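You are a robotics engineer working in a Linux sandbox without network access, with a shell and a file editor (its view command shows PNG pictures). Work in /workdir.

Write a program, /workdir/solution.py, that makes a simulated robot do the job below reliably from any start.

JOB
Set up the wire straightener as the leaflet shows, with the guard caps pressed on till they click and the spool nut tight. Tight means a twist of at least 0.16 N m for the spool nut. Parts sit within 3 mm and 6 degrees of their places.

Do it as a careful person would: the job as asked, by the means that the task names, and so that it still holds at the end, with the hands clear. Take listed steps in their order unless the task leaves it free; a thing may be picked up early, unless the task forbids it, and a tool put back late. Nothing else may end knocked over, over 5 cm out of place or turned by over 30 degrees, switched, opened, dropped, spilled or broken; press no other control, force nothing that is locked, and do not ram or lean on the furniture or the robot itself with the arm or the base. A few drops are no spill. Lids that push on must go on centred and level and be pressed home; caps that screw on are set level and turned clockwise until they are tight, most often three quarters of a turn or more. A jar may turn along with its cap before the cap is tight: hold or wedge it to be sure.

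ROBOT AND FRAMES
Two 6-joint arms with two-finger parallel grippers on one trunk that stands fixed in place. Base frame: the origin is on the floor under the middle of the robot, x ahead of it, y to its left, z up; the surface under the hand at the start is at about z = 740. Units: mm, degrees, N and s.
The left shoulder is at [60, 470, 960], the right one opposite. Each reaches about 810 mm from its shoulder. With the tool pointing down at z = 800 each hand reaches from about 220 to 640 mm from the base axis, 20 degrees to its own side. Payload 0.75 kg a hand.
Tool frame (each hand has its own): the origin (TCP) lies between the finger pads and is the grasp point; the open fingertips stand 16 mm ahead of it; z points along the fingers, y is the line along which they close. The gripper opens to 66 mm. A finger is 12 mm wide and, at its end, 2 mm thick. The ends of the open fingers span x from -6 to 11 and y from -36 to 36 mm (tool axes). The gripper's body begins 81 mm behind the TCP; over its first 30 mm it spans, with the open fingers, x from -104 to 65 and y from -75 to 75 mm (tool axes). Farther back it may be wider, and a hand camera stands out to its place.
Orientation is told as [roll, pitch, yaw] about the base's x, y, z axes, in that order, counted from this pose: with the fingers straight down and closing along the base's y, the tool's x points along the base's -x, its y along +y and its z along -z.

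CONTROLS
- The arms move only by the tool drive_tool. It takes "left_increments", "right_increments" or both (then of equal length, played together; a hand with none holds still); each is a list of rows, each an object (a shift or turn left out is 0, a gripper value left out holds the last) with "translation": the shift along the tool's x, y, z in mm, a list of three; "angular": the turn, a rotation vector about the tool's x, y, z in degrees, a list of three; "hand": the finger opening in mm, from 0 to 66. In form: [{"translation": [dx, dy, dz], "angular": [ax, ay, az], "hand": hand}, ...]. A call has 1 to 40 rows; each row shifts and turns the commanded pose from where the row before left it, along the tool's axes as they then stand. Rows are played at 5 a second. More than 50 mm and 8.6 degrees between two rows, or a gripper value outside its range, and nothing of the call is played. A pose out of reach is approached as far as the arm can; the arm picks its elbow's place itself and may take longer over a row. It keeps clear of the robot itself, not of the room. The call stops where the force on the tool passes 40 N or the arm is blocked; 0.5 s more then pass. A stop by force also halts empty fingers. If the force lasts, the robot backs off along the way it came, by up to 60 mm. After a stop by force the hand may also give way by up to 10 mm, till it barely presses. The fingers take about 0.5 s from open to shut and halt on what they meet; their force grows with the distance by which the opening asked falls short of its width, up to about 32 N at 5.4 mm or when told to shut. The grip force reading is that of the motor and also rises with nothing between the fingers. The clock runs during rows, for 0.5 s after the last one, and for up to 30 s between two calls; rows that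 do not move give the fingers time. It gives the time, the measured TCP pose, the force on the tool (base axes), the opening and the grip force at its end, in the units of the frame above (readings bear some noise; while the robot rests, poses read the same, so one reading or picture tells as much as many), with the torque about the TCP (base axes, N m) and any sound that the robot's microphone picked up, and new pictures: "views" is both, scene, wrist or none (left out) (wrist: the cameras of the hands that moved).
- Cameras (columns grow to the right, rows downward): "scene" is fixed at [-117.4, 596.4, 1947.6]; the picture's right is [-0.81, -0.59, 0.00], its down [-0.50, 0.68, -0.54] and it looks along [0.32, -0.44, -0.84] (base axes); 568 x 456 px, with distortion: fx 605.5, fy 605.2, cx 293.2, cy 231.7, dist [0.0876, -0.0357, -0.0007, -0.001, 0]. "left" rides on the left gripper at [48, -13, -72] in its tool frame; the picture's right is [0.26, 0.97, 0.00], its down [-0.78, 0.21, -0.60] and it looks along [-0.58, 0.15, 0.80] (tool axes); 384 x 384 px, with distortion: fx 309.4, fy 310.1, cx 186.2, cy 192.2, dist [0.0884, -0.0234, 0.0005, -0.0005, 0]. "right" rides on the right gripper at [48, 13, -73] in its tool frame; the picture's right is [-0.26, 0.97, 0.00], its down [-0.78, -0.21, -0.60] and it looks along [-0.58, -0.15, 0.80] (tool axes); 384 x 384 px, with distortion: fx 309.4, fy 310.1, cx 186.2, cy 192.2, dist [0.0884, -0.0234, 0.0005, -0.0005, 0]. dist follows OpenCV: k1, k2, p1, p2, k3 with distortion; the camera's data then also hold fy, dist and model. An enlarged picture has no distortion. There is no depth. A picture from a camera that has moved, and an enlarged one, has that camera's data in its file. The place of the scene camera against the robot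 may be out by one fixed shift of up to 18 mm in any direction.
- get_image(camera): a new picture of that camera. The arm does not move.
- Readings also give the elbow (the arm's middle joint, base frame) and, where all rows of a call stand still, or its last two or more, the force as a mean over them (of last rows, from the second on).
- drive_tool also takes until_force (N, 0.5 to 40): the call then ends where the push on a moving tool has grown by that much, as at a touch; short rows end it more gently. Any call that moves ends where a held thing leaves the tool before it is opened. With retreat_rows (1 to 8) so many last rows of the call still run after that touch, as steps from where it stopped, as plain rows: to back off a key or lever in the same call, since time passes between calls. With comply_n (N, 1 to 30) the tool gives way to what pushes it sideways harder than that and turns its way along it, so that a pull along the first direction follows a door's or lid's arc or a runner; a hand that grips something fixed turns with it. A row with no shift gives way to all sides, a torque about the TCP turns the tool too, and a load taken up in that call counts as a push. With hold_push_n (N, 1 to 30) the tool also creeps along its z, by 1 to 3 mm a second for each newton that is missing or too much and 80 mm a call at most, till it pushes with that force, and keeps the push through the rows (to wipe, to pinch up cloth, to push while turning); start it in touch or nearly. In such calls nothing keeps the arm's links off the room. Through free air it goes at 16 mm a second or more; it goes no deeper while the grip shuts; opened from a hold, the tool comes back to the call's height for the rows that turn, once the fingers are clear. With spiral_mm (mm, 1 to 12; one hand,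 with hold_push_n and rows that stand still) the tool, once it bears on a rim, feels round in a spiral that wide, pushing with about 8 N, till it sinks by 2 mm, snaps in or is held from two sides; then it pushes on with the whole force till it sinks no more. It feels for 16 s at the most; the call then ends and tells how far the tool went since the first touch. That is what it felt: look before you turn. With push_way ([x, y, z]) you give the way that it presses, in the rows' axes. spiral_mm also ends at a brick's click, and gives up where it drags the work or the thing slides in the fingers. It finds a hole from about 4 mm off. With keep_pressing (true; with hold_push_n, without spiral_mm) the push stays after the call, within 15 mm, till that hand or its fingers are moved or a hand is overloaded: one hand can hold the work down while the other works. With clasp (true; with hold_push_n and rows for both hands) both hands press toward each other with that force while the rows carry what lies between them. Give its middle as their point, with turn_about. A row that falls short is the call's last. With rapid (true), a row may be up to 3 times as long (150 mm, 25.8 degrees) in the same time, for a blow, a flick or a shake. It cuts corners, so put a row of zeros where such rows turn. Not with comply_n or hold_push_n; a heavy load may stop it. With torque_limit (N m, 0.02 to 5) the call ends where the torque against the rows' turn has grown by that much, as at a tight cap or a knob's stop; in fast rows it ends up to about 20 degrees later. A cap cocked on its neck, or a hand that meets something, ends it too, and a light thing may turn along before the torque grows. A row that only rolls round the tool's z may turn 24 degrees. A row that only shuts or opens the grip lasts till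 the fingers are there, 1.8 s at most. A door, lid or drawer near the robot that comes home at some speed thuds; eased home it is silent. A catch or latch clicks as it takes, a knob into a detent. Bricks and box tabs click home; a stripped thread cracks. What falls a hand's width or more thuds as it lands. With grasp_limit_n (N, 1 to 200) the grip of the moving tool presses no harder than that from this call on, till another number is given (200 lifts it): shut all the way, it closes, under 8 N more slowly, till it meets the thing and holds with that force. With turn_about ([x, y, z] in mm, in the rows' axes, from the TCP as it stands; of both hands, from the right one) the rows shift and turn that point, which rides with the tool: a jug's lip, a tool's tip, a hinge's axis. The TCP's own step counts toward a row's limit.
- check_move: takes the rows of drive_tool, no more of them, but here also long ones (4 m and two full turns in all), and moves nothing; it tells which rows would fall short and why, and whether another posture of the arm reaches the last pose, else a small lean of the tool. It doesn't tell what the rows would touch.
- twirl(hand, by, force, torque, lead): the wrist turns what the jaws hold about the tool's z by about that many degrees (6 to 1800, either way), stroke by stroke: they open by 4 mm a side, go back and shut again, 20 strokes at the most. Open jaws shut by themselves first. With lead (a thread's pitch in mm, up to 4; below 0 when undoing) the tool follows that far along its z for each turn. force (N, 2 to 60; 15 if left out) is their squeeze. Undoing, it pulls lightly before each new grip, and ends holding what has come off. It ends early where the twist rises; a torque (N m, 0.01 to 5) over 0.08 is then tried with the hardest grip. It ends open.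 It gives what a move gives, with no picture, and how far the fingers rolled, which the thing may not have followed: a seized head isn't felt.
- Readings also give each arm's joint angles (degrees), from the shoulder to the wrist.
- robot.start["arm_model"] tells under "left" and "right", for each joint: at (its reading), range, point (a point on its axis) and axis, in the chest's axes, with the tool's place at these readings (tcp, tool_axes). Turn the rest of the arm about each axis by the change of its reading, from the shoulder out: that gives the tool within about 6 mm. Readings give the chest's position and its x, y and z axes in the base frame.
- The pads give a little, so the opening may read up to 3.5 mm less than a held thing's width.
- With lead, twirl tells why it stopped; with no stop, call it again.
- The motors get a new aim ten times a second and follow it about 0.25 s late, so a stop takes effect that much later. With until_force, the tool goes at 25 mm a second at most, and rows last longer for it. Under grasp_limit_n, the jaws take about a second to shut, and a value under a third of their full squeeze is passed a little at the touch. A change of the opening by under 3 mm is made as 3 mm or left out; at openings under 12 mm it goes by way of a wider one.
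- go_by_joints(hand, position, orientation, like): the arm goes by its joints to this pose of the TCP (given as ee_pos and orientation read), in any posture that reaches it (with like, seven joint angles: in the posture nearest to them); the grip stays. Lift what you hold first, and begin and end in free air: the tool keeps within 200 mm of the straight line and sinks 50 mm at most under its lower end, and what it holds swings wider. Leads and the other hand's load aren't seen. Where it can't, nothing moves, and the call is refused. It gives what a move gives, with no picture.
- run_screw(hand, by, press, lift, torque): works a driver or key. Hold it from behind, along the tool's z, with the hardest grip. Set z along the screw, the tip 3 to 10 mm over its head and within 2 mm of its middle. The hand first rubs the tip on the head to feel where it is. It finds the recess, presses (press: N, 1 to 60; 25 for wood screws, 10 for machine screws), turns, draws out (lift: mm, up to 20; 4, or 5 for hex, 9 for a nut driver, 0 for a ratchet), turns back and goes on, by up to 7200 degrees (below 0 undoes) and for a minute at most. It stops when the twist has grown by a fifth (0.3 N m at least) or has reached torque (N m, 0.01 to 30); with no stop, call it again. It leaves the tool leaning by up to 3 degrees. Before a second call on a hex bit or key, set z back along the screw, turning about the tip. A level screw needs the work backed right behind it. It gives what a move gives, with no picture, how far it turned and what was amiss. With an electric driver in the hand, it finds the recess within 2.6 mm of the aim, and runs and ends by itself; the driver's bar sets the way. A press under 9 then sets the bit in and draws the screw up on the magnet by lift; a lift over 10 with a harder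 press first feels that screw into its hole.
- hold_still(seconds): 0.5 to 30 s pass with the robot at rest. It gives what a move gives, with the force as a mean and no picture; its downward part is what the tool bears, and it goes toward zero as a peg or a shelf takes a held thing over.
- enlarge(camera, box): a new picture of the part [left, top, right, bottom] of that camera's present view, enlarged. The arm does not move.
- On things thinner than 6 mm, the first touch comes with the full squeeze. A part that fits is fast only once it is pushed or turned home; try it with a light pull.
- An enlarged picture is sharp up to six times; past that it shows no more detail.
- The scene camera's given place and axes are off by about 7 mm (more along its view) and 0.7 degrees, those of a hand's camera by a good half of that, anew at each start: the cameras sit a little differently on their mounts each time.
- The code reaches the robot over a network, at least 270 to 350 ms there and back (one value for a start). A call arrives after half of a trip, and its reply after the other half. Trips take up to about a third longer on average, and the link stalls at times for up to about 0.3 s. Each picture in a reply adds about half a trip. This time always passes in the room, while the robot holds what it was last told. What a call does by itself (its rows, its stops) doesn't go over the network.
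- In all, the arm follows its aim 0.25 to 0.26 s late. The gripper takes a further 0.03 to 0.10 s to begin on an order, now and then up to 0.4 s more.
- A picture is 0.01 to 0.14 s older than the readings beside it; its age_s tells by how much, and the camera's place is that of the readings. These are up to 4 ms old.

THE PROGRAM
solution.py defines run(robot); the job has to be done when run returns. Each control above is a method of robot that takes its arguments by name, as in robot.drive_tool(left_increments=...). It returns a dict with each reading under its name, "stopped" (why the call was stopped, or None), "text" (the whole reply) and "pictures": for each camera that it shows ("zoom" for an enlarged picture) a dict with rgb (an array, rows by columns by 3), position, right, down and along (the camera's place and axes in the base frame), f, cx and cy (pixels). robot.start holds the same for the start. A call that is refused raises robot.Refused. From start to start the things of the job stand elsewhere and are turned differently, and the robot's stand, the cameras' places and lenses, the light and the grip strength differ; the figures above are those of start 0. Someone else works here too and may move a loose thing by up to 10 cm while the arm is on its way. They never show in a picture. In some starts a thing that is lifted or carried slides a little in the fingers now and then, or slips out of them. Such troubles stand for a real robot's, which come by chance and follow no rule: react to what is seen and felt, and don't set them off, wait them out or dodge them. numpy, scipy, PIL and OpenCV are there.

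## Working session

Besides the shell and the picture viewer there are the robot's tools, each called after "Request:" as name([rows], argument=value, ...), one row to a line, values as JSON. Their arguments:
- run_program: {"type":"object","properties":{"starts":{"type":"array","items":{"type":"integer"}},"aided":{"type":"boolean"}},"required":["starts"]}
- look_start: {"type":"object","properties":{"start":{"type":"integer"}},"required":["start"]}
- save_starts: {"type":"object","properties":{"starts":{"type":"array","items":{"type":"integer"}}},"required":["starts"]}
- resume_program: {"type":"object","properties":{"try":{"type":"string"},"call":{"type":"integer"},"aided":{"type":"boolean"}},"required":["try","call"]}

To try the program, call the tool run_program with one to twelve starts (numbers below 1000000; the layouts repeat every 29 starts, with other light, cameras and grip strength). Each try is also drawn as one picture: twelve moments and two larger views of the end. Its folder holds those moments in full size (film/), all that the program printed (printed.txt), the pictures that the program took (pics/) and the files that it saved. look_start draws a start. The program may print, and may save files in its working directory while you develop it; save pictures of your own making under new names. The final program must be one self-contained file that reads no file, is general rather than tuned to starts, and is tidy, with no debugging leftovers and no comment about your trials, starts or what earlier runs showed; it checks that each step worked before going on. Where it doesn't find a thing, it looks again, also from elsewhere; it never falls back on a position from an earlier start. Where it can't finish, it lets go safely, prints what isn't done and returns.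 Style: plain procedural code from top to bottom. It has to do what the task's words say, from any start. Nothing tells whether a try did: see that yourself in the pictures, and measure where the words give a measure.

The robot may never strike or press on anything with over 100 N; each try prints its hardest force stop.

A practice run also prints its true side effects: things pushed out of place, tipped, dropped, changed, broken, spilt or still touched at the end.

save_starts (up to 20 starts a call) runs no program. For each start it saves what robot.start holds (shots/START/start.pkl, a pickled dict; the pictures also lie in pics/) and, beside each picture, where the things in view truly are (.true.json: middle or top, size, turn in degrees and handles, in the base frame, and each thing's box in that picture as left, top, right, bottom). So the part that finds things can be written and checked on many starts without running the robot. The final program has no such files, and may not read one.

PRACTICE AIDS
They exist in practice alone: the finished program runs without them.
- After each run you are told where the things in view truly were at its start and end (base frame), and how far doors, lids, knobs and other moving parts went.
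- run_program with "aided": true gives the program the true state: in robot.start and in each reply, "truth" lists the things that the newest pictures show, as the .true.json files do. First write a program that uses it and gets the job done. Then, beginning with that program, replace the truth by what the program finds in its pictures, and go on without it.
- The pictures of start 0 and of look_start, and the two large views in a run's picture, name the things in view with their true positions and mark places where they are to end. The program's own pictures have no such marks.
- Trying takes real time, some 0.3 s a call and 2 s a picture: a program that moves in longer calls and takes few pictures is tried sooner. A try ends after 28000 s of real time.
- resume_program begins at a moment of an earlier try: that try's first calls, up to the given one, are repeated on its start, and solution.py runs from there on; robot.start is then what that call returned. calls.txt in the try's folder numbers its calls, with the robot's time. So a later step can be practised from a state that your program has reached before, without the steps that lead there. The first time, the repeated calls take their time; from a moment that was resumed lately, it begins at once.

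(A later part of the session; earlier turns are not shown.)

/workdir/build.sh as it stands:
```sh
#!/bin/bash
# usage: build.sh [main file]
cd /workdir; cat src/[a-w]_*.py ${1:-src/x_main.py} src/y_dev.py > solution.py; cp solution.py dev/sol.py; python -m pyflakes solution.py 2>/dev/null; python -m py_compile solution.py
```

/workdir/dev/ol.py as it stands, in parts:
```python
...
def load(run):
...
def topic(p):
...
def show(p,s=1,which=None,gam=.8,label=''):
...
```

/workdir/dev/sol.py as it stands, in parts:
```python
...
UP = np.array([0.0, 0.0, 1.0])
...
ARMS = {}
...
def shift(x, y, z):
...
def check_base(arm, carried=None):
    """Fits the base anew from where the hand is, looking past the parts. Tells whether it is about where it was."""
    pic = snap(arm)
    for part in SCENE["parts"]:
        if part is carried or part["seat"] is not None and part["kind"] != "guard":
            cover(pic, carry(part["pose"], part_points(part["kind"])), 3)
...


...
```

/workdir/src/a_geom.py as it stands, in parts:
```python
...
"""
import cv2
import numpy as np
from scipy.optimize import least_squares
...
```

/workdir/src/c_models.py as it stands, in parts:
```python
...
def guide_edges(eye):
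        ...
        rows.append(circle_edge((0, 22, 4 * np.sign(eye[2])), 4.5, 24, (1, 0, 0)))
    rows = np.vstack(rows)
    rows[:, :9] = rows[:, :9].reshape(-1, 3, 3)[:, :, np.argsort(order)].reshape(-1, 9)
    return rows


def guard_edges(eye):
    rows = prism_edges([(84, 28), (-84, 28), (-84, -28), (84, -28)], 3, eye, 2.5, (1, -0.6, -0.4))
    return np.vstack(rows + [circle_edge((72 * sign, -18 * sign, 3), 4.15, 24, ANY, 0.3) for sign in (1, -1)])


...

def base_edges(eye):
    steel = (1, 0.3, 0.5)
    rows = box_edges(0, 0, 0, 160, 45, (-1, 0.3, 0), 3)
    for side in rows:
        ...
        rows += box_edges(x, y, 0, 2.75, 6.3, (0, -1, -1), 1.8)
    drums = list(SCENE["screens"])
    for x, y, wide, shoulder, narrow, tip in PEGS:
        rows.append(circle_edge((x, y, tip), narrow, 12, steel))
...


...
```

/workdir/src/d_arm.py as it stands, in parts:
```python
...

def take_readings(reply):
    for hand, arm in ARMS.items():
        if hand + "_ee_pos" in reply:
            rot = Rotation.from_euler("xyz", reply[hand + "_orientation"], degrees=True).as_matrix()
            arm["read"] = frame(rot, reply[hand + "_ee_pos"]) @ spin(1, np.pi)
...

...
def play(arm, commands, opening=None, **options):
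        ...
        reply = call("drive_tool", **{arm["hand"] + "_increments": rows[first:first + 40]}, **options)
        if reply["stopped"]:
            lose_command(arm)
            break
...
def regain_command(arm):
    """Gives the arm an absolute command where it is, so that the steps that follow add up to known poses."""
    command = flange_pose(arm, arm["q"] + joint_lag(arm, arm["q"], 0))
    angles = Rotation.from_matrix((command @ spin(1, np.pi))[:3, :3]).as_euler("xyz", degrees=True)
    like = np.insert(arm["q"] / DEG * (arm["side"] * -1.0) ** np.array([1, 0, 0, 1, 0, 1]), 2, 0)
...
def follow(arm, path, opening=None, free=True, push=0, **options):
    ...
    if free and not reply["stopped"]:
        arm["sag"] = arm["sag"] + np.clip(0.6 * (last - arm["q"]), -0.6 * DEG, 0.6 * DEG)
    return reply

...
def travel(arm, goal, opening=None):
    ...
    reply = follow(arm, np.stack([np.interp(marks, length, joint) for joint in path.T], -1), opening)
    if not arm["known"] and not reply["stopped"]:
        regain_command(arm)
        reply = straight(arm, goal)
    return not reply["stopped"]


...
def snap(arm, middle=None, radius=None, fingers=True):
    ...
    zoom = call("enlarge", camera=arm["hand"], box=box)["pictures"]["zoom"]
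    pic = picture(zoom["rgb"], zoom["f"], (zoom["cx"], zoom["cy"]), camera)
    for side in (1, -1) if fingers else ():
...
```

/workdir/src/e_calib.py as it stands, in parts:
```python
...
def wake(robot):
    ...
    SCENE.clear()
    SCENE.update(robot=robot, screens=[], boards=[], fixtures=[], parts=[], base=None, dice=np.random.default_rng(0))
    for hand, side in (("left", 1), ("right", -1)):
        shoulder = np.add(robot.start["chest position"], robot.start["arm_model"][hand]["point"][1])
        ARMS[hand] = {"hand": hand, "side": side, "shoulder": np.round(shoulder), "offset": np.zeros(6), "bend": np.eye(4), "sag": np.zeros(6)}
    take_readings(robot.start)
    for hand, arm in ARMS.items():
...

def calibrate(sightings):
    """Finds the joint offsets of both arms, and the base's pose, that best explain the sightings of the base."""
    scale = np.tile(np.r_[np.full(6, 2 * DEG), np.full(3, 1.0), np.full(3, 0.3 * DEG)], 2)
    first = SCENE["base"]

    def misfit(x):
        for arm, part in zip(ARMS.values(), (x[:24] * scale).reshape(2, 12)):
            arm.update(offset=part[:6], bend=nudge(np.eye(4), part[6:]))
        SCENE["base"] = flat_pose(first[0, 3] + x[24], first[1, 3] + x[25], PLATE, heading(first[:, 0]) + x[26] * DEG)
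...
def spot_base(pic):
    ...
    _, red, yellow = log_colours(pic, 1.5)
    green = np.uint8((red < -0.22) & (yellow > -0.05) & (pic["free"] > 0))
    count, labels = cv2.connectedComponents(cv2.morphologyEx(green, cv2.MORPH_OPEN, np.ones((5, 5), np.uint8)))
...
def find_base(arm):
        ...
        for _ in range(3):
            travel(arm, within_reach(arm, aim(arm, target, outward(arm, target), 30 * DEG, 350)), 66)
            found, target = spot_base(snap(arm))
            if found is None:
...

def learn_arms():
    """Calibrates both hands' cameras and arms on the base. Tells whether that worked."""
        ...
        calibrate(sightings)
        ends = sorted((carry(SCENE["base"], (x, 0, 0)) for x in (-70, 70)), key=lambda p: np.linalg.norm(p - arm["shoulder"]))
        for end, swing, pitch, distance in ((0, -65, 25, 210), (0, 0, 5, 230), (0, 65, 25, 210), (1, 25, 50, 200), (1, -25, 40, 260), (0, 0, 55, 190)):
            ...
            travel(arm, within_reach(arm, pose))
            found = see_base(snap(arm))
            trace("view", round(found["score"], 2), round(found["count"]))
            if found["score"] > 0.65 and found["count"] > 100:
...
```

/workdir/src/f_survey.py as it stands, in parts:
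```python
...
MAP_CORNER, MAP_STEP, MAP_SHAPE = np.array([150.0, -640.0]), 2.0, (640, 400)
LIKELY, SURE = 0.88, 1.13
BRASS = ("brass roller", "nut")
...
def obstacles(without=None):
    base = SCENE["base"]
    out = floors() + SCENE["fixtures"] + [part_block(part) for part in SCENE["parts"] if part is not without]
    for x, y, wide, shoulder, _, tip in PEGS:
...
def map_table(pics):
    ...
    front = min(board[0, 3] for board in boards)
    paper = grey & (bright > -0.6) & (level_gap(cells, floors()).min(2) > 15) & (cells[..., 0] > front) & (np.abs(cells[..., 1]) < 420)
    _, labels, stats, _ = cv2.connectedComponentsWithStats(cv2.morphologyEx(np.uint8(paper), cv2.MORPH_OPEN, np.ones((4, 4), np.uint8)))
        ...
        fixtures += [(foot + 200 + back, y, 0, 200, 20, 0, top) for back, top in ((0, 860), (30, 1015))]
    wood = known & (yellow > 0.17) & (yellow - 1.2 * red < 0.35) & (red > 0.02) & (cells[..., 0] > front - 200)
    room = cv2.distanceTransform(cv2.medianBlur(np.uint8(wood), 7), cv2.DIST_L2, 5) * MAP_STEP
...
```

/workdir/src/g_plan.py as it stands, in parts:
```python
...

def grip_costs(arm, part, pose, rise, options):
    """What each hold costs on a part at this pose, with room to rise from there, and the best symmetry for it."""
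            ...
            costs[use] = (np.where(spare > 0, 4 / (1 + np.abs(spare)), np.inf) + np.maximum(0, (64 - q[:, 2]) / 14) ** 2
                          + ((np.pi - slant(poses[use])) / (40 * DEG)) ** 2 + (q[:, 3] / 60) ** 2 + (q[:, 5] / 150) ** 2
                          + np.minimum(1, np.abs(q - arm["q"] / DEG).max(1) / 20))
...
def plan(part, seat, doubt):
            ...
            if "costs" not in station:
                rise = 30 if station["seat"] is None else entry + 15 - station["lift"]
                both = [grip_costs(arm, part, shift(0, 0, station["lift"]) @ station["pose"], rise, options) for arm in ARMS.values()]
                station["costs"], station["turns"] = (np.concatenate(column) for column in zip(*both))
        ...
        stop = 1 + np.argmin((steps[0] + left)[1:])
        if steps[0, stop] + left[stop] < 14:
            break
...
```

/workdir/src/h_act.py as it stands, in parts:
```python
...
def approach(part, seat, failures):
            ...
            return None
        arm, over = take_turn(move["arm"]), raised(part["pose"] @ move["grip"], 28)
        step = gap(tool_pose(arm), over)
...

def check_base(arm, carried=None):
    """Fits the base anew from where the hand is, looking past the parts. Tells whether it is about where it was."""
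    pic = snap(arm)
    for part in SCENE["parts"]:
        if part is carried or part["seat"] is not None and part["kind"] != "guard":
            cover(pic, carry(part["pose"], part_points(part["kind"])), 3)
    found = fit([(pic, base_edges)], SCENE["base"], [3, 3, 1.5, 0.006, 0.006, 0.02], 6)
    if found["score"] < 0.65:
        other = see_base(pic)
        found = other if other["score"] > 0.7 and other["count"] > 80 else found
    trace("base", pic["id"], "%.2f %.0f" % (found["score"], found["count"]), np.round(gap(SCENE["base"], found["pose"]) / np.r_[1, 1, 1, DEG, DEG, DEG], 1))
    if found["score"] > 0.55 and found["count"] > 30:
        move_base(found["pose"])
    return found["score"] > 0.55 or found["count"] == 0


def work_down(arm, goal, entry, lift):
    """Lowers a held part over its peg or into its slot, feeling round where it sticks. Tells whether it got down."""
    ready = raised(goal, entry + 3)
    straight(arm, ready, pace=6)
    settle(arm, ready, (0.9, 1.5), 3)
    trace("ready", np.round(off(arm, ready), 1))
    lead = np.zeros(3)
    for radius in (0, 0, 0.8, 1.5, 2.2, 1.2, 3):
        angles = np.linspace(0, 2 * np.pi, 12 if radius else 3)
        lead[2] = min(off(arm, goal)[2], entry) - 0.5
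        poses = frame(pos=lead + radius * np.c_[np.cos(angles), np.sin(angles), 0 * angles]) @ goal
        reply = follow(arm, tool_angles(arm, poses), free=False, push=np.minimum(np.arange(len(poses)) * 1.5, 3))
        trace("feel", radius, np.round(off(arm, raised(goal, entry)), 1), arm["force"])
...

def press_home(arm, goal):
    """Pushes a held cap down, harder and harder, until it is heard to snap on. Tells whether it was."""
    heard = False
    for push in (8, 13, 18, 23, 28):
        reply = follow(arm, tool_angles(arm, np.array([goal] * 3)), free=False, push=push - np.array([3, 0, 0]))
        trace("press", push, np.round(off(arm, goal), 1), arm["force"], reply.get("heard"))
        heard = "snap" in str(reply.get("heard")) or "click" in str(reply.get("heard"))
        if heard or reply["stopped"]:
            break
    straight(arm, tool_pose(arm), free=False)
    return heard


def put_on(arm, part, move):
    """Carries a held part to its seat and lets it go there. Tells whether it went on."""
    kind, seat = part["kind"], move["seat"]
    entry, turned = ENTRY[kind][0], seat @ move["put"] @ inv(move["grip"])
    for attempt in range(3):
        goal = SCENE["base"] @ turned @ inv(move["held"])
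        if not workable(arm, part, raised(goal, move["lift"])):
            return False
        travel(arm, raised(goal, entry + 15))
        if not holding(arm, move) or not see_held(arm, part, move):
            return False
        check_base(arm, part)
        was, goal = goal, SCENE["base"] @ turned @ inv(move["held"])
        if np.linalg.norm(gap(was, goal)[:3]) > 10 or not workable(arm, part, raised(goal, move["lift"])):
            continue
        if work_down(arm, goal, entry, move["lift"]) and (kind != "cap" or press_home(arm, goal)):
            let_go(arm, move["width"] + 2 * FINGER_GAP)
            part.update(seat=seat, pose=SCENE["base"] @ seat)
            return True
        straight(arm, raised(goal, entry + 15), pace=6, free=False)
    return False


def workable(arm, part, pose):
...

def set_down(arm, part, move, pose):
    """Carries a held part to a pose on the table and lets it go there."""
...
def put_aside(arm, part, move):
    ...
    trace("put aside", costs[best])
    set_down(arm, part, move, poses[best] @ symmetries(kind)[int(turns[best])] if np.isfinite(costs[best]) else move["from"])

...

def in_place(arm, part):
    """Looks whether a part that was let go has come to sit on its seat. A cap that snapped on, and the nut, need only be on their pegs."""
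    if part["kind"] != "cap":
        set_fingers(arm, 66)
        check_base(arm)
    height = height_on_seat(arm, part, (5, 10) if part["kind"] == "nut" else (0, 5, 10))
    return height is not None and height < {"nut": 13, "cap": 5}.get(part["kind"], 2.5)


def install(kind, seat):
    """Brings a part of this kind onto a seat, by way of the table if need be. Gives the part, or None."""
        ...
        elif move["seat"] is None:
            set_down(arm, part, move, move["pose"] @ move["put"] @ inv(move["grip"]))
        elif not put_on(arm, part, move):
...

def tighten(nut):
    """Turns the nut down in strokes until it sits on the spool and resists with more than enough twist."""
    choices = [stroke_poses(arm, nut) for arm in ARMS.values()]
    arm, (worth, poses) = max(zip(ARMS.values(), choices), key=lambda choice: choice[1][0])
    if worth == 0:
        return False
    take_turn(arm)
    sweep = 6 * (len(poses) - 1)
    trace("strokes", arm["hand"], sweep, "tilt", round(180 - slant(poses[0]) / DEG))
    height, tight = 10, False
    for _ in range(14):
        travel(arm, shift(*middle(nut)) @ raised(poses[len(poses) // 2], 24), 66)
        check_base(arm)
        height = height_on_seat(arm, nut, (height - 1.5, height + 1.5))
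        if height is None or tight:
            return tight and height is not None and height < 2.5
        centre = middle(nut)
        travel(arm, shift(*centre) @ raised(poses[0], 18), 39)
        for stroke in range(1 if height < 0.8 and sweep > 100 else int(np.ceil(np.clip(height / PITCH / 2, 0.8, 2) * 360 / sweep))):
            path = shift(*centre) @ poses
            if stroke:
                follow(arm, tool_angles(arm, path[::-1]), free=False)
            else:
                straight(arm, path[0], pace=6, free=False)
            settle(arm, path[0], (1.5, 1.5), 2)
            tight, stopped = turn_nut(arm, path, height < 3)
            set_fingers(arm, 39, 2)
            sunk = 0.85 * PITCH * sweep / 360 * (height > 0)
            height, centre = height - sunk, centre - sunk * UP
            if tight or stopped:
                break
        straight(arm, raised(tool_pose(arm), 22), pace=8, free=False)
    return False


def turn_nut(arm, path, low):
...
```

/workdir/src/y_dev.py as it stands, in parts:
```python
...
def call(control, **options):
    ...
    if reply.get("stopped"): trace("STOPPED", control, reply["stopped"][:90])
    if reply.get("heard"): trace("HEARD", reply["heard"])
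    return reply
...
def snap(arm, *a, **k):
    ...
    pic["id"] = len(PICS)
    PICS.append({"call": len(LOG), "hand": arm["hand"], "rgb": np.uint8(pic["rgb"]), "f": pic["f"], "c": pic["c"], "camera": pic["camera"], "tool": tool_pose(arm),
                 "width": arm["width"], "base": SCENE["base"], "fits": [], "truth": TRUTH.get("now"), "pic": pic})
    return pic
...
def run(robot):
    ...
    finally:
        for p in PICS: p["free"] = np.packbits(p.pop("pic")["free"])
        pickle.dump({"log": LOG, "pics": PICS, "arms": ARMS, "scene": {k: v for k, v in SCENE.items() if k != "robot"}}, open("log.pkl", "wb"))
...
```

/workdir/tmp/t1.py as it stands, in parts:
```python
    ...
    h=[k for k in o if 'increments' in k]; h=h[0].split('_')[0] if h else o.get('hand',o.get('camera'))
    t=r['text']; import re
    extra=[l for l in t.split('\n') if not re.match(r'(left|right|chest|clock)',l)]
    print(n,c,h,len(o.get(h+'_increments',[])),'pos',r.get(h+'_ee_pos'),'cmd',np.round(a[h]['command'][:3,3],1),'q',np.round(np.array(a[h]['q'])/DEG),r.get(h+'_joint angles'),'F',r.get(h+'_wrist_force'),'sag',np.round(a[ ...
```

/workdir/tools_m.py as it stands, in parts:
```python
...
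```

```bash
cd /workdir && python - <<'E'
import re
def sub(f,a,b,n=1):
    s=open(f).read(); assert s.count(a)>=1,(f,a); open(f,'w').write(s.replace(a,b) if n==0 else s.replace(a,b,n))
# dev log memory
sub('src/y_dev.py','"truth": TRUTH.get("now"), "pic": pic})','"truth": TRUTH.get("now"), "free": pic["free"]})')
sub('src/y_dev.py','p["free"] = np.packbits(p.pop("pic")["free"])','p["free"] = np.packbits(p["free"])')
sub('src/y_dev.py','''    if reply.get("heard")''','''    if "out of reach" in reply["text"]: trace("SHORT", reply["text"].split("out of reach")[1][38:130].split("\\n")[0])
    if reply.get("heard")''')
# arm
sub('src/d_arm.py','''    take_readings(reply)
    return reply
''','''    take_readings(reply)
    SCENE["sounds"] += re.findall("snap|click|pop", str(reply.get("heard")))
    return reply
''')
sub('src/a_geom.py','import cv2\n','import re\n\nimport cv2\n')
sub('src/d_arm.py','''        if reply["stopped"]:
            lose_command(arm)''','''        if "out of reach" in reply["text"]:
            reply = dict(reply, stopped="out of reach")
        if reply["stopped"]:
            lose_command(arm)''')
sub('src/d_arm.py','''    command = flange_pose(arm, arm["q"] + joint_lag(arm, arm["q"], 0))
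''','''    arm["sag"] = np.zeros(6)
    command = flange_pose(arm, arm["q"] + joint_lag(arm, arm["q"], 0))
''')
sub('src/d_arm.py','''arm["sag"] = arm["sag"] + np.clip(0.6 * (last - arm["q"]), -0.6 * DEG, 0.6 * DEG)
''','''arm["sag"] = np.clip(arm["sag"] + np.clip(0.6 * (last - arm["q"]), -0.6 * DEG, 0.6 * DEG), -1.2 * DEG, 1.2 * DEG)
        arm["known"] &= np.linalg.norm(tool_pose(arm)[:3, 3] - tool_pose(arm, last)[:3, 3]) < 12
''')
sub('src/d_arm.py','''    if not arm["known"] and not reply["stopped"]:
        regain_command(arm)
        reply = straight(arm, goal)
    return not reply["stopped"]
''','''    if not arm["known"] and reply["stopped"] in (None, "out of reach"):
        regain_command(arm)
        if np.linalg.norm(gap(tool_pose(arm), goal)[:3]) < 25:
            straight(arm, goal)
    return np.linalg.norm(gap(tool_pose(arm), goal)[:3]) < 8
''')
sub('src/d_arm.py','picture(zoom["rgb"], zoom["f"]','picture(zoom["rgb"] * arm["balance"], zoom["f"]')
sub('src/y_dev.py','np.uint8(pic["rgb"])','np.uint8(np.clip(pic["rgb"], 0, 255))')
# calibration
sub('src/e_calib.py','screens=[], boards','sounds=[], boards')
sub('src/e_calib.py','''"bend": np.eye(4), "sag": np.zeros(6)}''','''"bend": np.eye(4),
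                      "balance": np.ones(3)}''')
sub('src/e_calib.py','(yellow > -0.05) & (pic','(yellow > -0.12) & (pic')
sub('src/e_calib.py','''30 * DEG, 350)), 66)
            found, target = spot_base(snap(arm))''','''30 * DEG, 350)))
            found, target = spot_base(snap(arm))''')
sub('src/e_calib.py','''def learn_arms():''','''def label_colours(pic, base):
    """The colours that a picture shows of the base's white label."""
    uv = project(pic, carry(base, [(x, y, 0) for x in range(-38, 59, 2) for y in (-39, -36, -33)]))
    return sample(pic["rgb"], uv[None])[0][in_view(pic, uv)]


def learn_arms():''')
sub('src/e_calib.py','''        ends = sorted(''','''        label = np.zeros((0, 3))
        ends = sorted(''')
sub('src/e_calib.py','''            found = see_base(snap(arm))
''','''            pic = snap(arm)
            found = see_base(pic)
''')
sub('src/e_calib.py','''                calibrate(sightings)
        park(arm)
''','''                calibrate(sightings)
                label = np.vstack([label, label_colours(pic, found["pose"])])
        if len(label) > 40:
            white = np.median(label[label.sum(1) >= np.median(label.sum(1))], 0)
            arm["balance"] = np.clip(white.mean() / white * (1.01, 1, 0.985), 0.85, 1.15) ** 1.25
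            trace("balance", arm["balance"])
        park(arm)
''')
# map
sub('src/f_survey.py','''    paper = grey & (bright > -0.6) &''','''    _, felt_red, felt_yellow = np.median(colours[known & (level_gap(cells, floors()[:2]).min(2) < -20)], 0)
    red, yellow = red - felt_red, yellow - felt_yellow
    paper = known & (np.abs(red) < 0.08) & (np.abs(yellow + 0.02) < 0.09) & (bright > -0.6)
    paper &=''')
sub('src/f_survey.py','(yellow > 0.17) & (yellow - 1.2 * red < 0.35) & (red > 0.02)','(yellow > 0.09) & (yellow - 1.2 * red < 0.32) & (red > 0)')
sub('src/f_survey.py','out = floors() + SCENE["fixtures"] +','out = floors() + [TRUNK] + SCENE["fixtures"] +')
sub('src/f_survey.py','LIKELY, SURE =','TRUNK = (0, 0, 0, 130, 620, 0, 836)\nLIKELY, SURE =')
# base model
sub('src/c_models.py','''def base_edges(eye):
''','''def base_edges(eye):
    """The edges of the base that the parts on it leave in view, and those of the guard once it is on."""
''')
sub('src/c_models.py','''    drums = list(SCENE["screens"])
''','''    seated = [(part["kind"], inv(SCENE["base"]) @ part["pose"]) for part in SCENE["parts"] if part["seat"] is not None]
    drums = [(*pose[:2, 3], SIZES[kind][0] + 2, pose[2, 3] + SIZES[kind][1] - 2, pose[2, 3] + SIZES[kind][2] + 2) for kind, pose in seated if kind != "guard"]
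''')
sub('src/c_models.py','''    rows = np.vstack(rows)
    return rows[~hidden(rows[:, :3], eye, drums)]
''','''    rows = np.vstack(rows)
    for pose in [pose for kind, pose in seated if kind == "guard"]:
        ray = eye - rows[:, :3]
        through = carry(inv(pose), rows[:, :3] + ray * (pose[2, 3] - rows[:, 2:3]) / ray[:, 2:])
        guard = guard_edges(carry(inv(pose), eye))[:-48]
        guard[:, :9] = np.hstack([carry(pose, guard[:, :3]), guard[:, 3:6] @ pose[:3, :3].T, guard[:, 6:9] @ pose[:3, :3].T])
        rows = np.vstack([rows[(rows[:, 2] > 32) | (np.abs(through[:, :2]) > (91, 35)).any(1)], guard])
    return rows[~hidden(rows[:, :3], eye, drums)]
''')
E
./build.sh; cat > tmp/t11.py <<'E'
from ol import *
run=sys.argv[1]; D=load(run)
g=[p for p in SCENE['parts'] if p['kind']=='guard'][0]
ref=D['pics'][int(sys.argv[2])]; base=ref['base']; gp=max(ref['fits'],key=lambda f:f[0])[1]; rel=inv(base)@gp; print(rel[:3,3]); rel=flat_pose(rel[0,3],rel[1,3],35.2,heading(rel[:,0]))
SCENE['parts']=[p for p in SCENE['parts'] if p['kind'] in ('guard','guide','brass roller','nylon roller')]
for p in SCENE['parts']: p['pose']=base@(rel if p is g else p['seat'])
SCENE['base']=base; ims=[]
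for i in map(int,sys.argv[3:]):
    p=D['pics'][i]; pic=topic(p); pic['free'][:]=1
    for side in (1,-1): cover(pic,carry(p['tool'],finger_corners(p['width'],side,-48)),3)
    cover(pic,carry(max(D['pics'][i-1]['fits'],key=lambda f:f[0])[1],part_points('cap')),3)
    level=flat_pose(base[0,3],base[1,3],PLATE,heading(base[:,0]))
    f=fit([(pic,base_edges)],base,[2,2,1,.005,.005,.015],8,level)
    print(i,'%.2f %.0f'%(f['score'],f['count']),gap(base,f['pose'])/np.r_[1,1,1,DEG,DEG,DEG],[carry(f['pose'],(*q,48))-carry(base,(*q,48)) for q in POSTS])
    seen=inv(pic['camera'])@f['pose']; keep,uv,_=view_edges(pic,seen,base_edges(inv(seen)[:3,3]))
    ims.append(show(dict(p,fits=[(f['score'],None,uv[keep])]),label=' #%d'%i))
mont(ims,3,'tmp/a.png')
E
./py tmp/t11.py 016_start25 89 92 97 105 115 122 127
```

```text
[32.32 -1.27 33.16]
92 0.71 85 [-0.7  -0.73 -0.59 -1.12 -0.47  0.37] [array([ 1.19,  0.27, -1.27]), array([ 1.13, -0.69,  0.61])]
97 0.89 94 [-0.25 -2.14  0.96 -1.58  0.14  0.24] [array([0.02, 1.02, 0.53]), array([-0.02,  0.39,  1.18])]
105 0.87 86 [-0.02 -2.02  0.73 -1.19  0.18  0.3 ] [array([-0.26,  1.22,  0.46]), array([-0.31,  0.45,  0.76])]
115 0.57 43 [ 1.43 -1.44 -0.53 -0.86 -0.11  0.33] [array([-1.38,  0.7 , -0.9 ]), array([-1.43, -0.15, -0.07])]
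122 0.80 146 [ 0.66 -0.32 -0.9  -0.43 -0.28 -0.31] [array([-0.46, -0.36, -1.24]), array([-0.41,  0.45, -0.25])]
127 0.13 18 [ 0.87 -0.26 -1.73 -0.75 -0.12 -0.27] [array([-0.73, -0.73, -2.05]), array([-0.69, -0.02, -1.28])]
```

View /workdir/tmp/a.png

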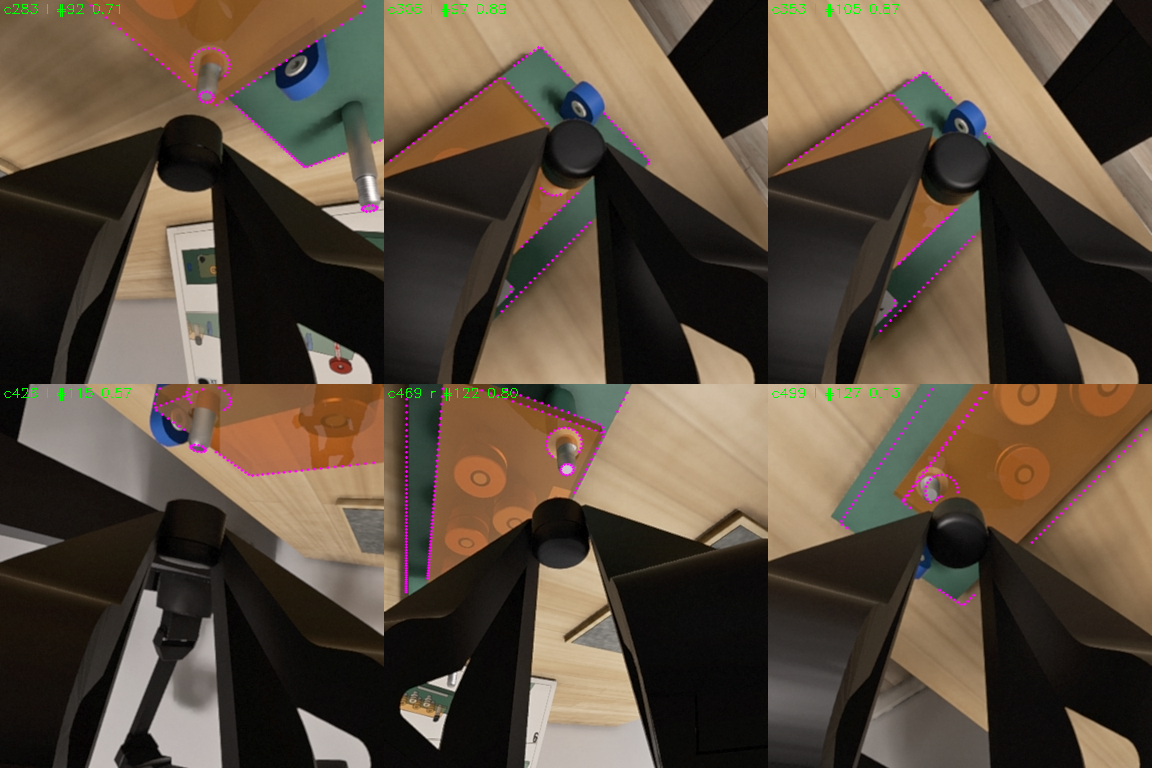

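```bash
cd /workdir && cat > tmp/ed.py <<'E'
import re
def sub(f,a,b):
    s=open(f).read(); assert s.count(a)==1,(f,a,s.count(a)); open(f,'w').write(s.replace(a,b))
def setfn(f,name,new):
    s=open(f).read(); m=re.search(r'^def %s\(.*?(?=^\S|\Z)'%name,s[s.index('def %s('%name):].replace('\ndef','\ndef'),re.S|re.M) 
    i=s.index('def %s('%name); m=re.search(r'\n\n\n(?=\S)',s[i:]); j=i+m.start()+1 if m else len(s)
    open(f,'w').write(s[:i]+new.strip('\n')+'\n'+s[j:] if new else s[:i]+s[j+2:])
E
cat > tmp/e1.py <<'E'
from ed import *
H='src/h_act.py'
setfn(H,'check_base','''
def check_base(arm, carried=None):
    """Fits the base anew from where the hand is. Tells whether nothing in the picture speaks against its noted pose."""
    pic, base = snap(arm), SCENE["base"]
    if carried:
        cover(pic, carry(carried["pose"], part_points(carried["kind"])), 3)
    level = flat_pose(base[0, 3], base[1, 3], PLATE, heading(base[:, 0]))
    found = fit([(pic, base_edges)], base, [2, 2, 1, 0.005, 0.005, 0.015], 8, level)
    if found["score"] < 0.62:
        other = see_base(pic)
        found = other if other["score"] > 0.66 and other["count"] > 80 else found
    trace("base", pic["id"], "%.2f %.0f" % (found["score"], found["count"]), np.round(gap(SCENE["base"], found["pose"]) / np.r_[1, 1, 1, DEG, DEG, DEG], 1))
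    if found["score"] > 0.58 and found["count"] > 45 and abs(found["pose"][2, 3] - PLATE) < 4.5:
        move_base(found["pose"])
    return found["score"] > 0.5 or found["count"] == 0


def locate_base(arm, carried=None):
    """Makes sure where the base is, looking from higher up if need be. Tells whether it was found."""
    if check_base(arm, carried):
        return True
    back, found = tool_pose(arm), find_base(arm)
    if found:
        pose = found["pose"]
        move_base(flat_pose(pose[0, 3], pose[1, 3], PLATE, heading(pose[:, 0])))
    travel(arm, raised(back, 40))
    return found is not None
''')
setfn(H,'press_home','''
def press_home(arm, goal):
    """Pushes a held cap down, harder and harder, until it is heard to snap on. Tells whether it was."""
    SCENE["sounds"], last = [], False
    for push in (8, 12, 16, 20, 25):
        reply = follow(arm, tool_angles(arm, np.array([goal] * 3)), free=False, push=push - np.array([3, 0, 0]))
        miss = off(arm, goal)
        trace("press", push, np.round(miss, 1), arm["force"], reply.get("heard"))
        if last or reply["stopped"] or np.linalg.norm(miss[:2]) > 4.5 or miss[2] < -5:
            break
        last = snapped()
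    follow(arm, [arm["q"]], free=False, push=4)
    return snapped()


def snapped():
    """Whether the last sound was that of a cap going on, not coming off."""
    return SCENE["sounds"][-1:] in (["snap"], ["click"])
''')
setfn(H,'put_on','''
def put_on(arm, part, move):
    """Carries a held part to its seat and lets it go there. Tells whether it went on."""
    kind, seat = part["kind"], move["seat"]
    entry, turned = ENTRY[kind][0], seat @ move["put"] @ inv(move["grip"])
    tries = 0
    for _ in range(5):
        goal = SCENE["base"] @ turned @ inv(move["held"])
        if tries == 2 or not workable(arm, part, raised(goal, move["lift"])):
            return False
        if not travel(arm, raised(goal, entry + 15)) or not holding(arm, move) or not see_held(arm, part, move) or not locate_base(arm, part):
            return False
        goal = SCENE["base"] @ turned @ inv(move["held"])
        if np.linalg.norm(off(arm, raised(goal, entry + 15))) > 10 or not workable(arm, part, raised(goal, move["lift"])):
            continue
        if work_down(arm, goal, entry, move["lift"]) and (kind != "cap" or press_home(arm, goal)):
            let_go(arm, move["width"] + 2 * FINGER_GAP)
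            part.update(seat=seat, pose=SCENE["base"] @ seat)
            return True
        straight(arm, raised(tool_pose(arm), entry + 15 - off(arm, goal)[2]), pace=6, free=False)
        tries += 1
    return False
''')
setfn(H,'set_down','''
def set_down(arm, part, move, poses):
    """Carries a held part to the first of these poses on the table that the hand gets to, and lets it go there."""
    for pose in poses:
        goal = pose @ inv(move["held"])
        if travel(arm, raised(goal, 20)) or not holding(arm, move):
            break
        SCENE["spots"] = SCENE["spots"][np.linalg.norm(SCENE["spots"] - pose[:3, 3], axis=1) > 50]
    if holding(arm, move):
        see_held(arm, part, move)
        goal = raised(goal, -floor_gap(part["kind"], goal @ move["held"]))
        straight(arm, raised(goal, 5), pace=6)
        straight(arm, raised(goal, -1.5), pace=3, free=False)
        trace("set down", np.round(off(arm, goal), 1))
    part["pose"] = tool_pose(arm) @ move["held"]
    let_go(arm, move["width"] + 2 * FINGER_GAP)
''')
sub(H,'''    set_down(arm, part, move, poses[best] @ symmetries(kind)[int(turns[best])] if np.isfinite(costs[best]) else move["from"])''',
'''    set_down(arm, part, move, [poses[best] @ symmetries(kind)[int(turns[best])]] * int(np.isfinite(costs[best])) + [move["from"]])''')
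sub(H,'''set_down(arm, part, move, move["pose"] @ move["put"] @ inv(move["grip"]))''','''set_down(arm, part, move, [move["pose"] @ move["put"] @ inv(move["grip"]), move["from"]])''')
setfn(H,'in_place','''
def in_place(arm, part):
    """Checks that a part that was let go has come to sit on its seat. The nut need only be on its thread."""
    if part["kind"] == "cap":
        return snapped()
    set_fingers(arm, 66)
    check_base(arm)
    height = height_on_seat(arm, part, (5, 10) if part["kind"] == "nut" else (0, 5, 10))
    return height is not None and height < (13 if part["kind"] == "nut" else 2.8)
''')
sub(H,'''raised(part["pose"] @ move["grip"], 28)''','''raised(part["pose"] @ move["grip"], 36 if part["kind"] == "spool" else 28)''')
setfn(H,'tighten','''
def tighten(nut):
    """Turns the nut down in strokes until it sits on the spool and resists with more than enough twist."""
    choices = [stroke_poses(arm, nut) for arm in ARMS.values()]
    arm, (worth, poses) = max(zip(ARMS.values(), choices), key=lambda choice: choice[1][0])
    if worth == 0:
        return False
    take_turn(arm)
    sweep = 6 * (len(poses) - 1)
    trace("strokes", arm["hand"], sweep, "tilt", round(180 - slant(poses[0]) / DEG))
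    height, tight, drags = 10, False, []
    for _ in range(16):
        travel(arm, shift(*middle(nut)) @ raised(poses[len(poses) // 2], 24), 66)
        check_base(arm)
        height = height_on_seat(arm, nut, (height - 1.5, height + 1.5))
        if height is None or tight:
            return tight and height is not None and height < 4.5
        centre = middle(nut)
        travel(arm, shift(*centre) @ raised(poses[0], 18), 39)
        for stroke in range(int(np.ceil(np.clip(height / PITCH / 2, 1.3, 2) * 360 / sweep))):
            path = shift(*centre) @ poses
            if stroke:
                follow(arm, tool_angles(arm, path[::-1]), free=False)
            else:
                straight(arm, path[0], pace=6, free=False)
            settle(arm, path[0], (1.5, 1.5), 2)
            tight, stopped = turn_nut(arm, path, drags)
            set_fingers(arm, 39, 2)
            sunk = 0.85 * PITCH * sweep / 360 * (height > 1)
            height, centre = height - sunk, centre - sunk * UP
            if tight or stopped:
                break
        straight(arm, raised(tool_pose(arm), 22), pace=8, free=False)
    return False
''')
setfn(H,'turn_nut','''
def turn_nut(arm, path, drags):
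    """One stroke. Tells whether the nut held out against a twist that counts as tight, and whether the stroke was cut short.
    The twist is counted from the drags, which are what the joints' friction showed while the nut ran freely."""
    set_fingers(arm, 0, 2)
    if not -4 < arm["width"] - SIZES["nut"][3] < 1.5:
        trace("NUT MISSED", arm["width"])
        return False, True
    twists = []
    for angle in (3, 5.5, 8):
        reply = follow(arm, [tool_angles(arm, shift(*path[0, :3, 3]) @ spin(2, -angle * DEG) @ frame(path[0, :3, :3]))], free=False, push=1)
        twists.append(reply[arm["hand"] + "_ft_torque"][2])
        if twists[-1] - (np.median(drags) if drags else 0.3) > TIGHT:
            trace("tight", twists, drags)
            return True, True
    drags.append(twists[-1])
    reply = follow(arm, tool_angles(arm, path[2:]), free=False, push=1, torque_limit=0.16)
    trace("stroke", np.round(twists, 2), arm["width"], np.round(off(arm, path[-1]), 1), reply.get("heard"))
    return False, bool(reply["stopped"])
''')
sub(H,'''shift(*path[0, :3, 3]) @ spin(2, -angle * DEG) @ frame(path[0, :3, :3]))''','''nudge(path[0], gap(path[0], path[1]) * angle / 6))''')
G='src/g_plan.py'
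sub(G,'def grip_costs(arm, part, pose, rise, options):','def grip_costs(arm, part, pose, rise, options, tilt=40):')
sub(G,'((np.pi - slant(poses[use])) / (40 * DEG)) ** 2','((np.pi - slant(poses[use])) / (tilt * DEG)) ** 2')
sub(G,'''                rise = 30 if station["seat"] is None else entry + 15 - station["lift"]
''','''                rise, tilt = (30, 40) if station["seat"] is None else (entry + 15 - station["lift"], 19 if kind == "cap" else 32)
''')
sub(G,'station["pose"], rise, options) for','station["pose"], rise, options, tilt) for')
sub(G,'''        if steps[0, stop] + left[stop] < 14:''','''        if steps[0, stop] + left[stop] < costs[0].min() + costs[goals].min() + 9:''')
E
cd /workdir && PYTHONPATH=tmp python tmp/e1.py && ./build.sh && cat > tmp/lay.py <<'E'
from ol import *
import json,glob
for s in range(29):
    T={}
    for k in (s,s+29):
        for f in glob.glob(f'shots/{k}/pics/*.true.json'):
            d=json.load(open(f)); d=d if isinstance(d,list) else d['things']
            for t in d:
                if t['name'] in('straightener base','straightener leaflet'): T[t['name'][13:]]=t
    print(s,{k:(t.get('middle'),t.get('turn'),t.get('size')) if s==0 else (t.get('middle')[:2],t.get('turn')) for k,t in T.items()})
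E
./py tmp/lay.py; cat dev/truth.py | head -30; cat dev/pl.py
```

```text
0 {'base': (None, None, [320.0, 90.0, 78.0])}
import json,glob,pickle,numpy as np
def truth(s):
    out={}
    for k in (s,s+29,s+58):
      for f in glob.glob(f'/workdir/shots/{k}/**/*.true.json',recursive=True):
        d=json.load(open(f)); d=d if isinstance(d,list) else d.get('things',d)
        for x in d:
            c=x.get('centre') or x.get('middle') or x.get('top')
            if k==s or not any(n==x['name'] and np.linalg.norm(np.subtract(cc,c))<12 for n,cc in out): out[(x['name'],tuple(np.round(c)))]=x
    return list(out.values())
from ol import *
exec(open('tmp/steps.py').read())
KIND={'brake ring':'ring','wire spool':'spool','roller guard':'guard','wire guide':'guide','spool nut':'nut','guard cap':'cap','brass roller':'brass roller','nylon roller':'nylon roller'}
def dry(s):
    D=load(f'011_start{s}'); SCENE['parts']=[p for p in SCENE['parts'] if p['worth']>.95]; out=[]
    for p in SCENE['parts']:
        if p['kind'] in LATHES and slant(p['pose'])<12*DEG: p['pose']=shift(*p['pose'][:3,3])
    steps=list(STEPS); steps[:2]=sorted(steps[:2],key=lambda st:-np.linalg.norm((SCENE['base']@st[1])[:3,3]-ARMS['left']['shoulder']))
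    for kind,seat in steps:
        L=loose_parts(kind)
        if not L: out.append(kind+' none'); continue
        p=L[0]; txt=kind[:4]+'%d:'%(slant(p['pose'])/DEG); t=time.time()
        for k in range(4):
            m=plan(p,seat,0)
            if m is None: txt+=' FAIL'; break
            a,b=p['pose']@m['grip'],m['pose']@m['put']
            txt+=' %s(%.0f t%d>%d%s)'%(m['arm']['hand'][0],m['cost'],180-slant(a)/DEG,180-slant(b)/DEG,' +%d'%m['lift'] if m['lift'] else '')
            p['pose']=m['pose']
            if m['seat'] is not None and np.allclose(m['seat'],seat): break
        p['pose']=SCENE['base']@seat; p['seat']=seat; out.append(txt+(' %.0fs'%(time.time()-t) if time.time()-t>2 else ''))
    print(s,' | '.join(out))
for s in sys.argv[1:]: dry(int(s))Traceback (most recent call last):
  File "/workdir/tmp/lay.py", line 10, in <module>
    print(s,{k:(t.get('middle'),t.get('turn'),t.get('size')) if s==0 else (t.get('middle')[:2],t.get('turn')) for k,t in T.items()})
                                                                           ~~~~~~~~~~~~~~~^^^^
TypeError: 'NoneType' object is not subscriptable
```

```bash
cd /workdir && cat > tmp/lay.py <<'E'
from ol import *
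for s in range(29):
    T=truth(s)
    if s==0: print([t for t in T if 'base' in t['name']][0])
    print(s,[(t['name'][-5:],[round(v) for v in (t.get('centre') or t.get('middle') or t.get('top'))[:2]],[round(v) for k,v in t.items() if k.startswith('turn') or k.startswith('yaw')]) for t in T if 'straightener' in t['name'] or 'roller board' in t['name']][:3])
E
./py tmp/lay.py
```

```text
{'name': 'straightener base', 'centre': [332.0, -13.0, 779.0], 'size': [320.0, 90.0, 78.0], 'yaw': 93.0, 'tilt': 0, 'foot_top_z': [740.0, 817.0], 'box': [-19, -13, 215, 98]}
0 [(' base', [332, -13], [93]), ('board', [394, -347], [-77])]
1 [(' base', [453, -59], [134]), ('board', [445, -370], [-90])]
2 [(' base', [325, -7], [-102]), ('board', [396, -327], [-89])]
3 [(' base', [575, 15], [-44]), ('board', [591, -347], [-98])]
4 [(' base', [562, -17], [-53]), ('board', [576, -313], [-91])]
5 [(' base', [490, -28], [148]), ('board', [495, -320], [-90])]
6 [(' base', [504, 0], [-112]), ('board', [595, -320], [-90])]
7 [(' base', [501, 3], [-85]), ('board', [495, -320], [-90])]
8 [(' base', [398, -4], [-73]), ('board', [395, -320], [-90])]
9 [(' base', [458, -40], [-3]), ('board', [495, -370], [-90])]
10 [(' base', [361, 8], [-88]), ('board', [395, -334], [-96])]
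11 [(' base', [402, -59], [-102]), ('board', [424, -376], [-87])]
12 [(' base', [403, -43], [69]), ('board', [442, -376], [-87])]
13 [(' base', [495, 7], [-87]), ('board', [477, -344], [-96])]
14 [(' base', [422, -7], [-109]), ('board', [495, -320], [-90])]
15 [(' base', [404, -53], [-99]), ('board', [447, -373], [-90])]
16 [(' base', [466, -47], [-83]), ('board', [495, -370], [-90])]
17 [(' base', [550, -26], [11]), ('board', [595, -320], [-90])]
18 [(' base', [411, -105], [-150]), ('board', [447, -373], [-90])]
19 [(' base', [463, -83], [-13]), ('board', [495, -370], [-90])]
20 [(' base', [486, -12], [-78]), ('board', [495, -320], [-90])]
21 [(' base', [364, -1], [-85]), ('board', [389, -326], [-97])]
22 [(' base', [365, 1], [-82]), ('board', [395, -320], [-90])]
23 [(' base', [492, -56], [-42]), ('board', [495, -370], [-90])]
24 [(' base', [388, 11], [-73]), ('board', [381, -346], [-103]), ('aflet', [719, 24], [-75])]
25 [(' base', [477, 35], [-169]), ('board', [488, -332], [-89])]
26 [(' base', [364, -7], [94]), ('board', [445, -320], [-90])]
27 [(' base', [477, 20], [-164]), ('board', [495, -320], [-90])]
28 [(' base', [437, -64], [-94]), ('board', [445, -370], [-90])]
```

```bash
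cd /workdir && cat > tmp/seats.py <<'E'
from ol import *
D=load('016_start25'); SCENE['fixtures']=[]; SCENE['boards']=[]
for a in ARMS.values(): a['offset']=np.zeros(6); a['bend']=np.eye(4)
steps=[('guide',shift(x,y,0)) for x,y in SLOTS]+STEPS
def costs(base):
    SCENE['base']=base; SCENE['parts']=[]; out=[]
    for kind,seat in steps:
        part={'kind':kind,'pose':base@seat,'seat':seat}
        if 'roller' not in kind or seat[0,3] in (76,):
            entry,lifts=ENTRY[kind]; o=holds(kind)
            c=min(grip_costs(a,part,shift(0,0,l)@base@seat,entry+15-l,o,19 if kind=='cap' else 32)[0].min() for a in ARMS.values() for l in lifts)
            d=min(np.linalg.norm((base@seat)[:2,3]-a['shoulder'][:2]) for a in ARMS.values())
            out.append('%s %3.0f/%3.0f'%(kind[:3],c,d))
        SCENE['parts'].append(part)
    w=max(stroke_poses(a,part)[0] for a in ARMS.values())
    return ' '.join(out)+' strokes %.1f'%w
if __name__=='__main__':
  for s in range(29):
    t=[t for t in truth(s) if 'base' in t['name']][0]
    print('%2d'%s,costs(flat_pose(t['centre'][0]+4,t['centre'][1],PLATE,t['yaw']*DEG)))
E
./py tmp/seats.py
```

```text
 0 gui   2/476 gui   2/434 bra   2/484 gua   1/528 cap   2/491 cap   2/476 rin   1/436 spo   1/436 nut   1/436 strokes 37.0
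 1 gui   3/573 gui   2/520 bra   2/569 gua   2/573 cap   2/553 cap   2/556 rin   2/581 spo   1/581 nut   1/581 strokes 20.9
 2 gui   2/496 gui   2/402 bra   2/468 gua   1/505 cap   2/531 cap   2/431 rin   1/461 spo   1/461 nut   1/461 strokes 37.0
 3 gui   2/618 gui   7/732 bra   8/729 gua   4/713 cap   4/651 cap   7/706 rin   1/565 spo   1/565 nut   1/565 strokes 37.0
 4 gui   2/631 gui   4/682 bra   6/687 gua   6/677 cap   5/666 cap   5/660 rin   1/579 spo   1/579 nut   1/579 strokes 22.4
 5 gui   5/639 gui   2/526 bra   2/592 gua   2/613 cap   3/612 cap   2/556 rin   2/658 spo   2/658 nut   3/658 strokes 3.6
 6 gui   2/623 gui   2/519 bra   2/584 gua   2/620 cap   4/651 cap   2/546 rin   2/608 spo   2/608 nut   2/608 strokes 9.2
 7 gui   2/591 gui   2/564 bra   2/610 gua   3/629 cap   3/626 cap   2/571 rin   1/553 spo   1/553 nut   1/553 strokes 37.0
 8 gui   2/517 gui   2/506 bra   2/545 gua   2/559 cap   2/553 cap   2/507 rin   1/468 spo   1/468 nut   1/468 strokes 37.0
 9 gui   2/545 gui inf/689 bra   3/648 gua   3/610 cap   2/578 cap   4/648 rin   1/517 spo   1/517 nut   1/517 strokes 37.0
10 gui   2/494 gui   2/457 bra   2/513 gua   1/541 cap   2/530 cap   2/473 rin   1/452 spo   1/452 nut   1/452 strokes 37.0
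11 gui   2/584 gui   2/417 bra   2/477 gua   1/509 cap   2/581 cap   2/438 rin   1/551 spo   1/551 nut   1/551 strokes 37.0
12 gui   2/482 gui   2/550 bra   2/570 gua   2/581 cap   2/507 cap   2/582 rin   1/433 spo   1/433 nut   1/433 strokes 37.0
13 gui   2/585 gui   2/558 bra   2/606 gua   3/626 cap   3/621 cap   2/566 rin   1/549 spo   1/549 nut   1/549 strokes 37.0
14 gui   2/565 gui   2/458 bra   2/523 gua   2/560 cap   2/596 cap   2/486 rin   1/542 spo   1/542 nut   1/542 strokes 37.0
15 gui   2/577 gui   2/427 bra   2/486 gua   1/516 cap   2/587 cap   2/446 rin   1/543 spo   1/543 nut   1/543 strokes 37.0
16 gui   2/600 gui   2/512 bra   2/553 gua   2/570 cap   4/629 cap   2/515 rin   1/557 spo   1/557 nut   1/557 strokes 37.0
17 gui   2/604 gui inf/789 bra   6/735 gua   5/692 cap   4/640 cap  13/747 rin   1/561 spo   1/561 nut   1/561 strokes 37.0
18 gui   3/579 gui   2/374 bra   2/433 gua   1/478 cap   2/543 cap   2/417 rin   2/630 spo   2/630 nut   2/630 strokes 5.8
19 gui   2/525 gui   5/651 bra   2/615 gua   2/580 cap   2/556 cap   3/612 rin   1/504 spo   1/504 nut   1/504 strokes 37.0
20 gui   2/585 gui   2/559 bra   2/597 gua   3/611 cap   3/621 cap   2/559 rin   1/541 spo   1/541 nut   1/541 strokes 37.0
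21 gui   2/500 gui   2/458 bra   2/511 gua   1/536 cap   2/537 cap   2/471 rin   1/456 spo   1/456 nut   1/456 strokes 37.0
22 gui   2/498 gui   2/466 bra   2/516 gua   1/540 cap   2/534 cap   2/476 rin   1/452 spo   1/452 nut   1/452 strokes 37.0
23 gui   2/600 gui   3/629 bra   3/622 gua   3/605 cap   3/617 cap   3/601 rin   1/560 spo   1/560 nut   1/560 strokes 37.0
24 gui   2/499 gui   2/508 bra   2/549 gua   2/565 cap   2/535 cap   2/511 rin   1/450 spo   1/450 nut   1/450 strokes 37.0
25 gui   4/647 gui   2/541 bra   2/577 gua   2/589 cap   4/643 cap   2/539 rin   3/682 spo   3/682 nut   3/682 strokes 2.2
26 gui   2/501 gui   2/448 bra   2/497 gua   1/540 cap   2/514 cap   2/490 rin   1/463 spo   1/463 nut   1/463 strokes 37.0
27 gui   3/652 gui   2/533 bra   2/578 gua   2/602 cap   4/651 cap   2/559 rin   3/682 spo   3/682 nut   3/682 strokes 2.2
28 gui   3/602 gui   2/455 bra   2/508 gua   1/532 cap   3/599 cap   2/468 rin   1/565 spo   1/565 nut   1/565 strokes 37.0
```

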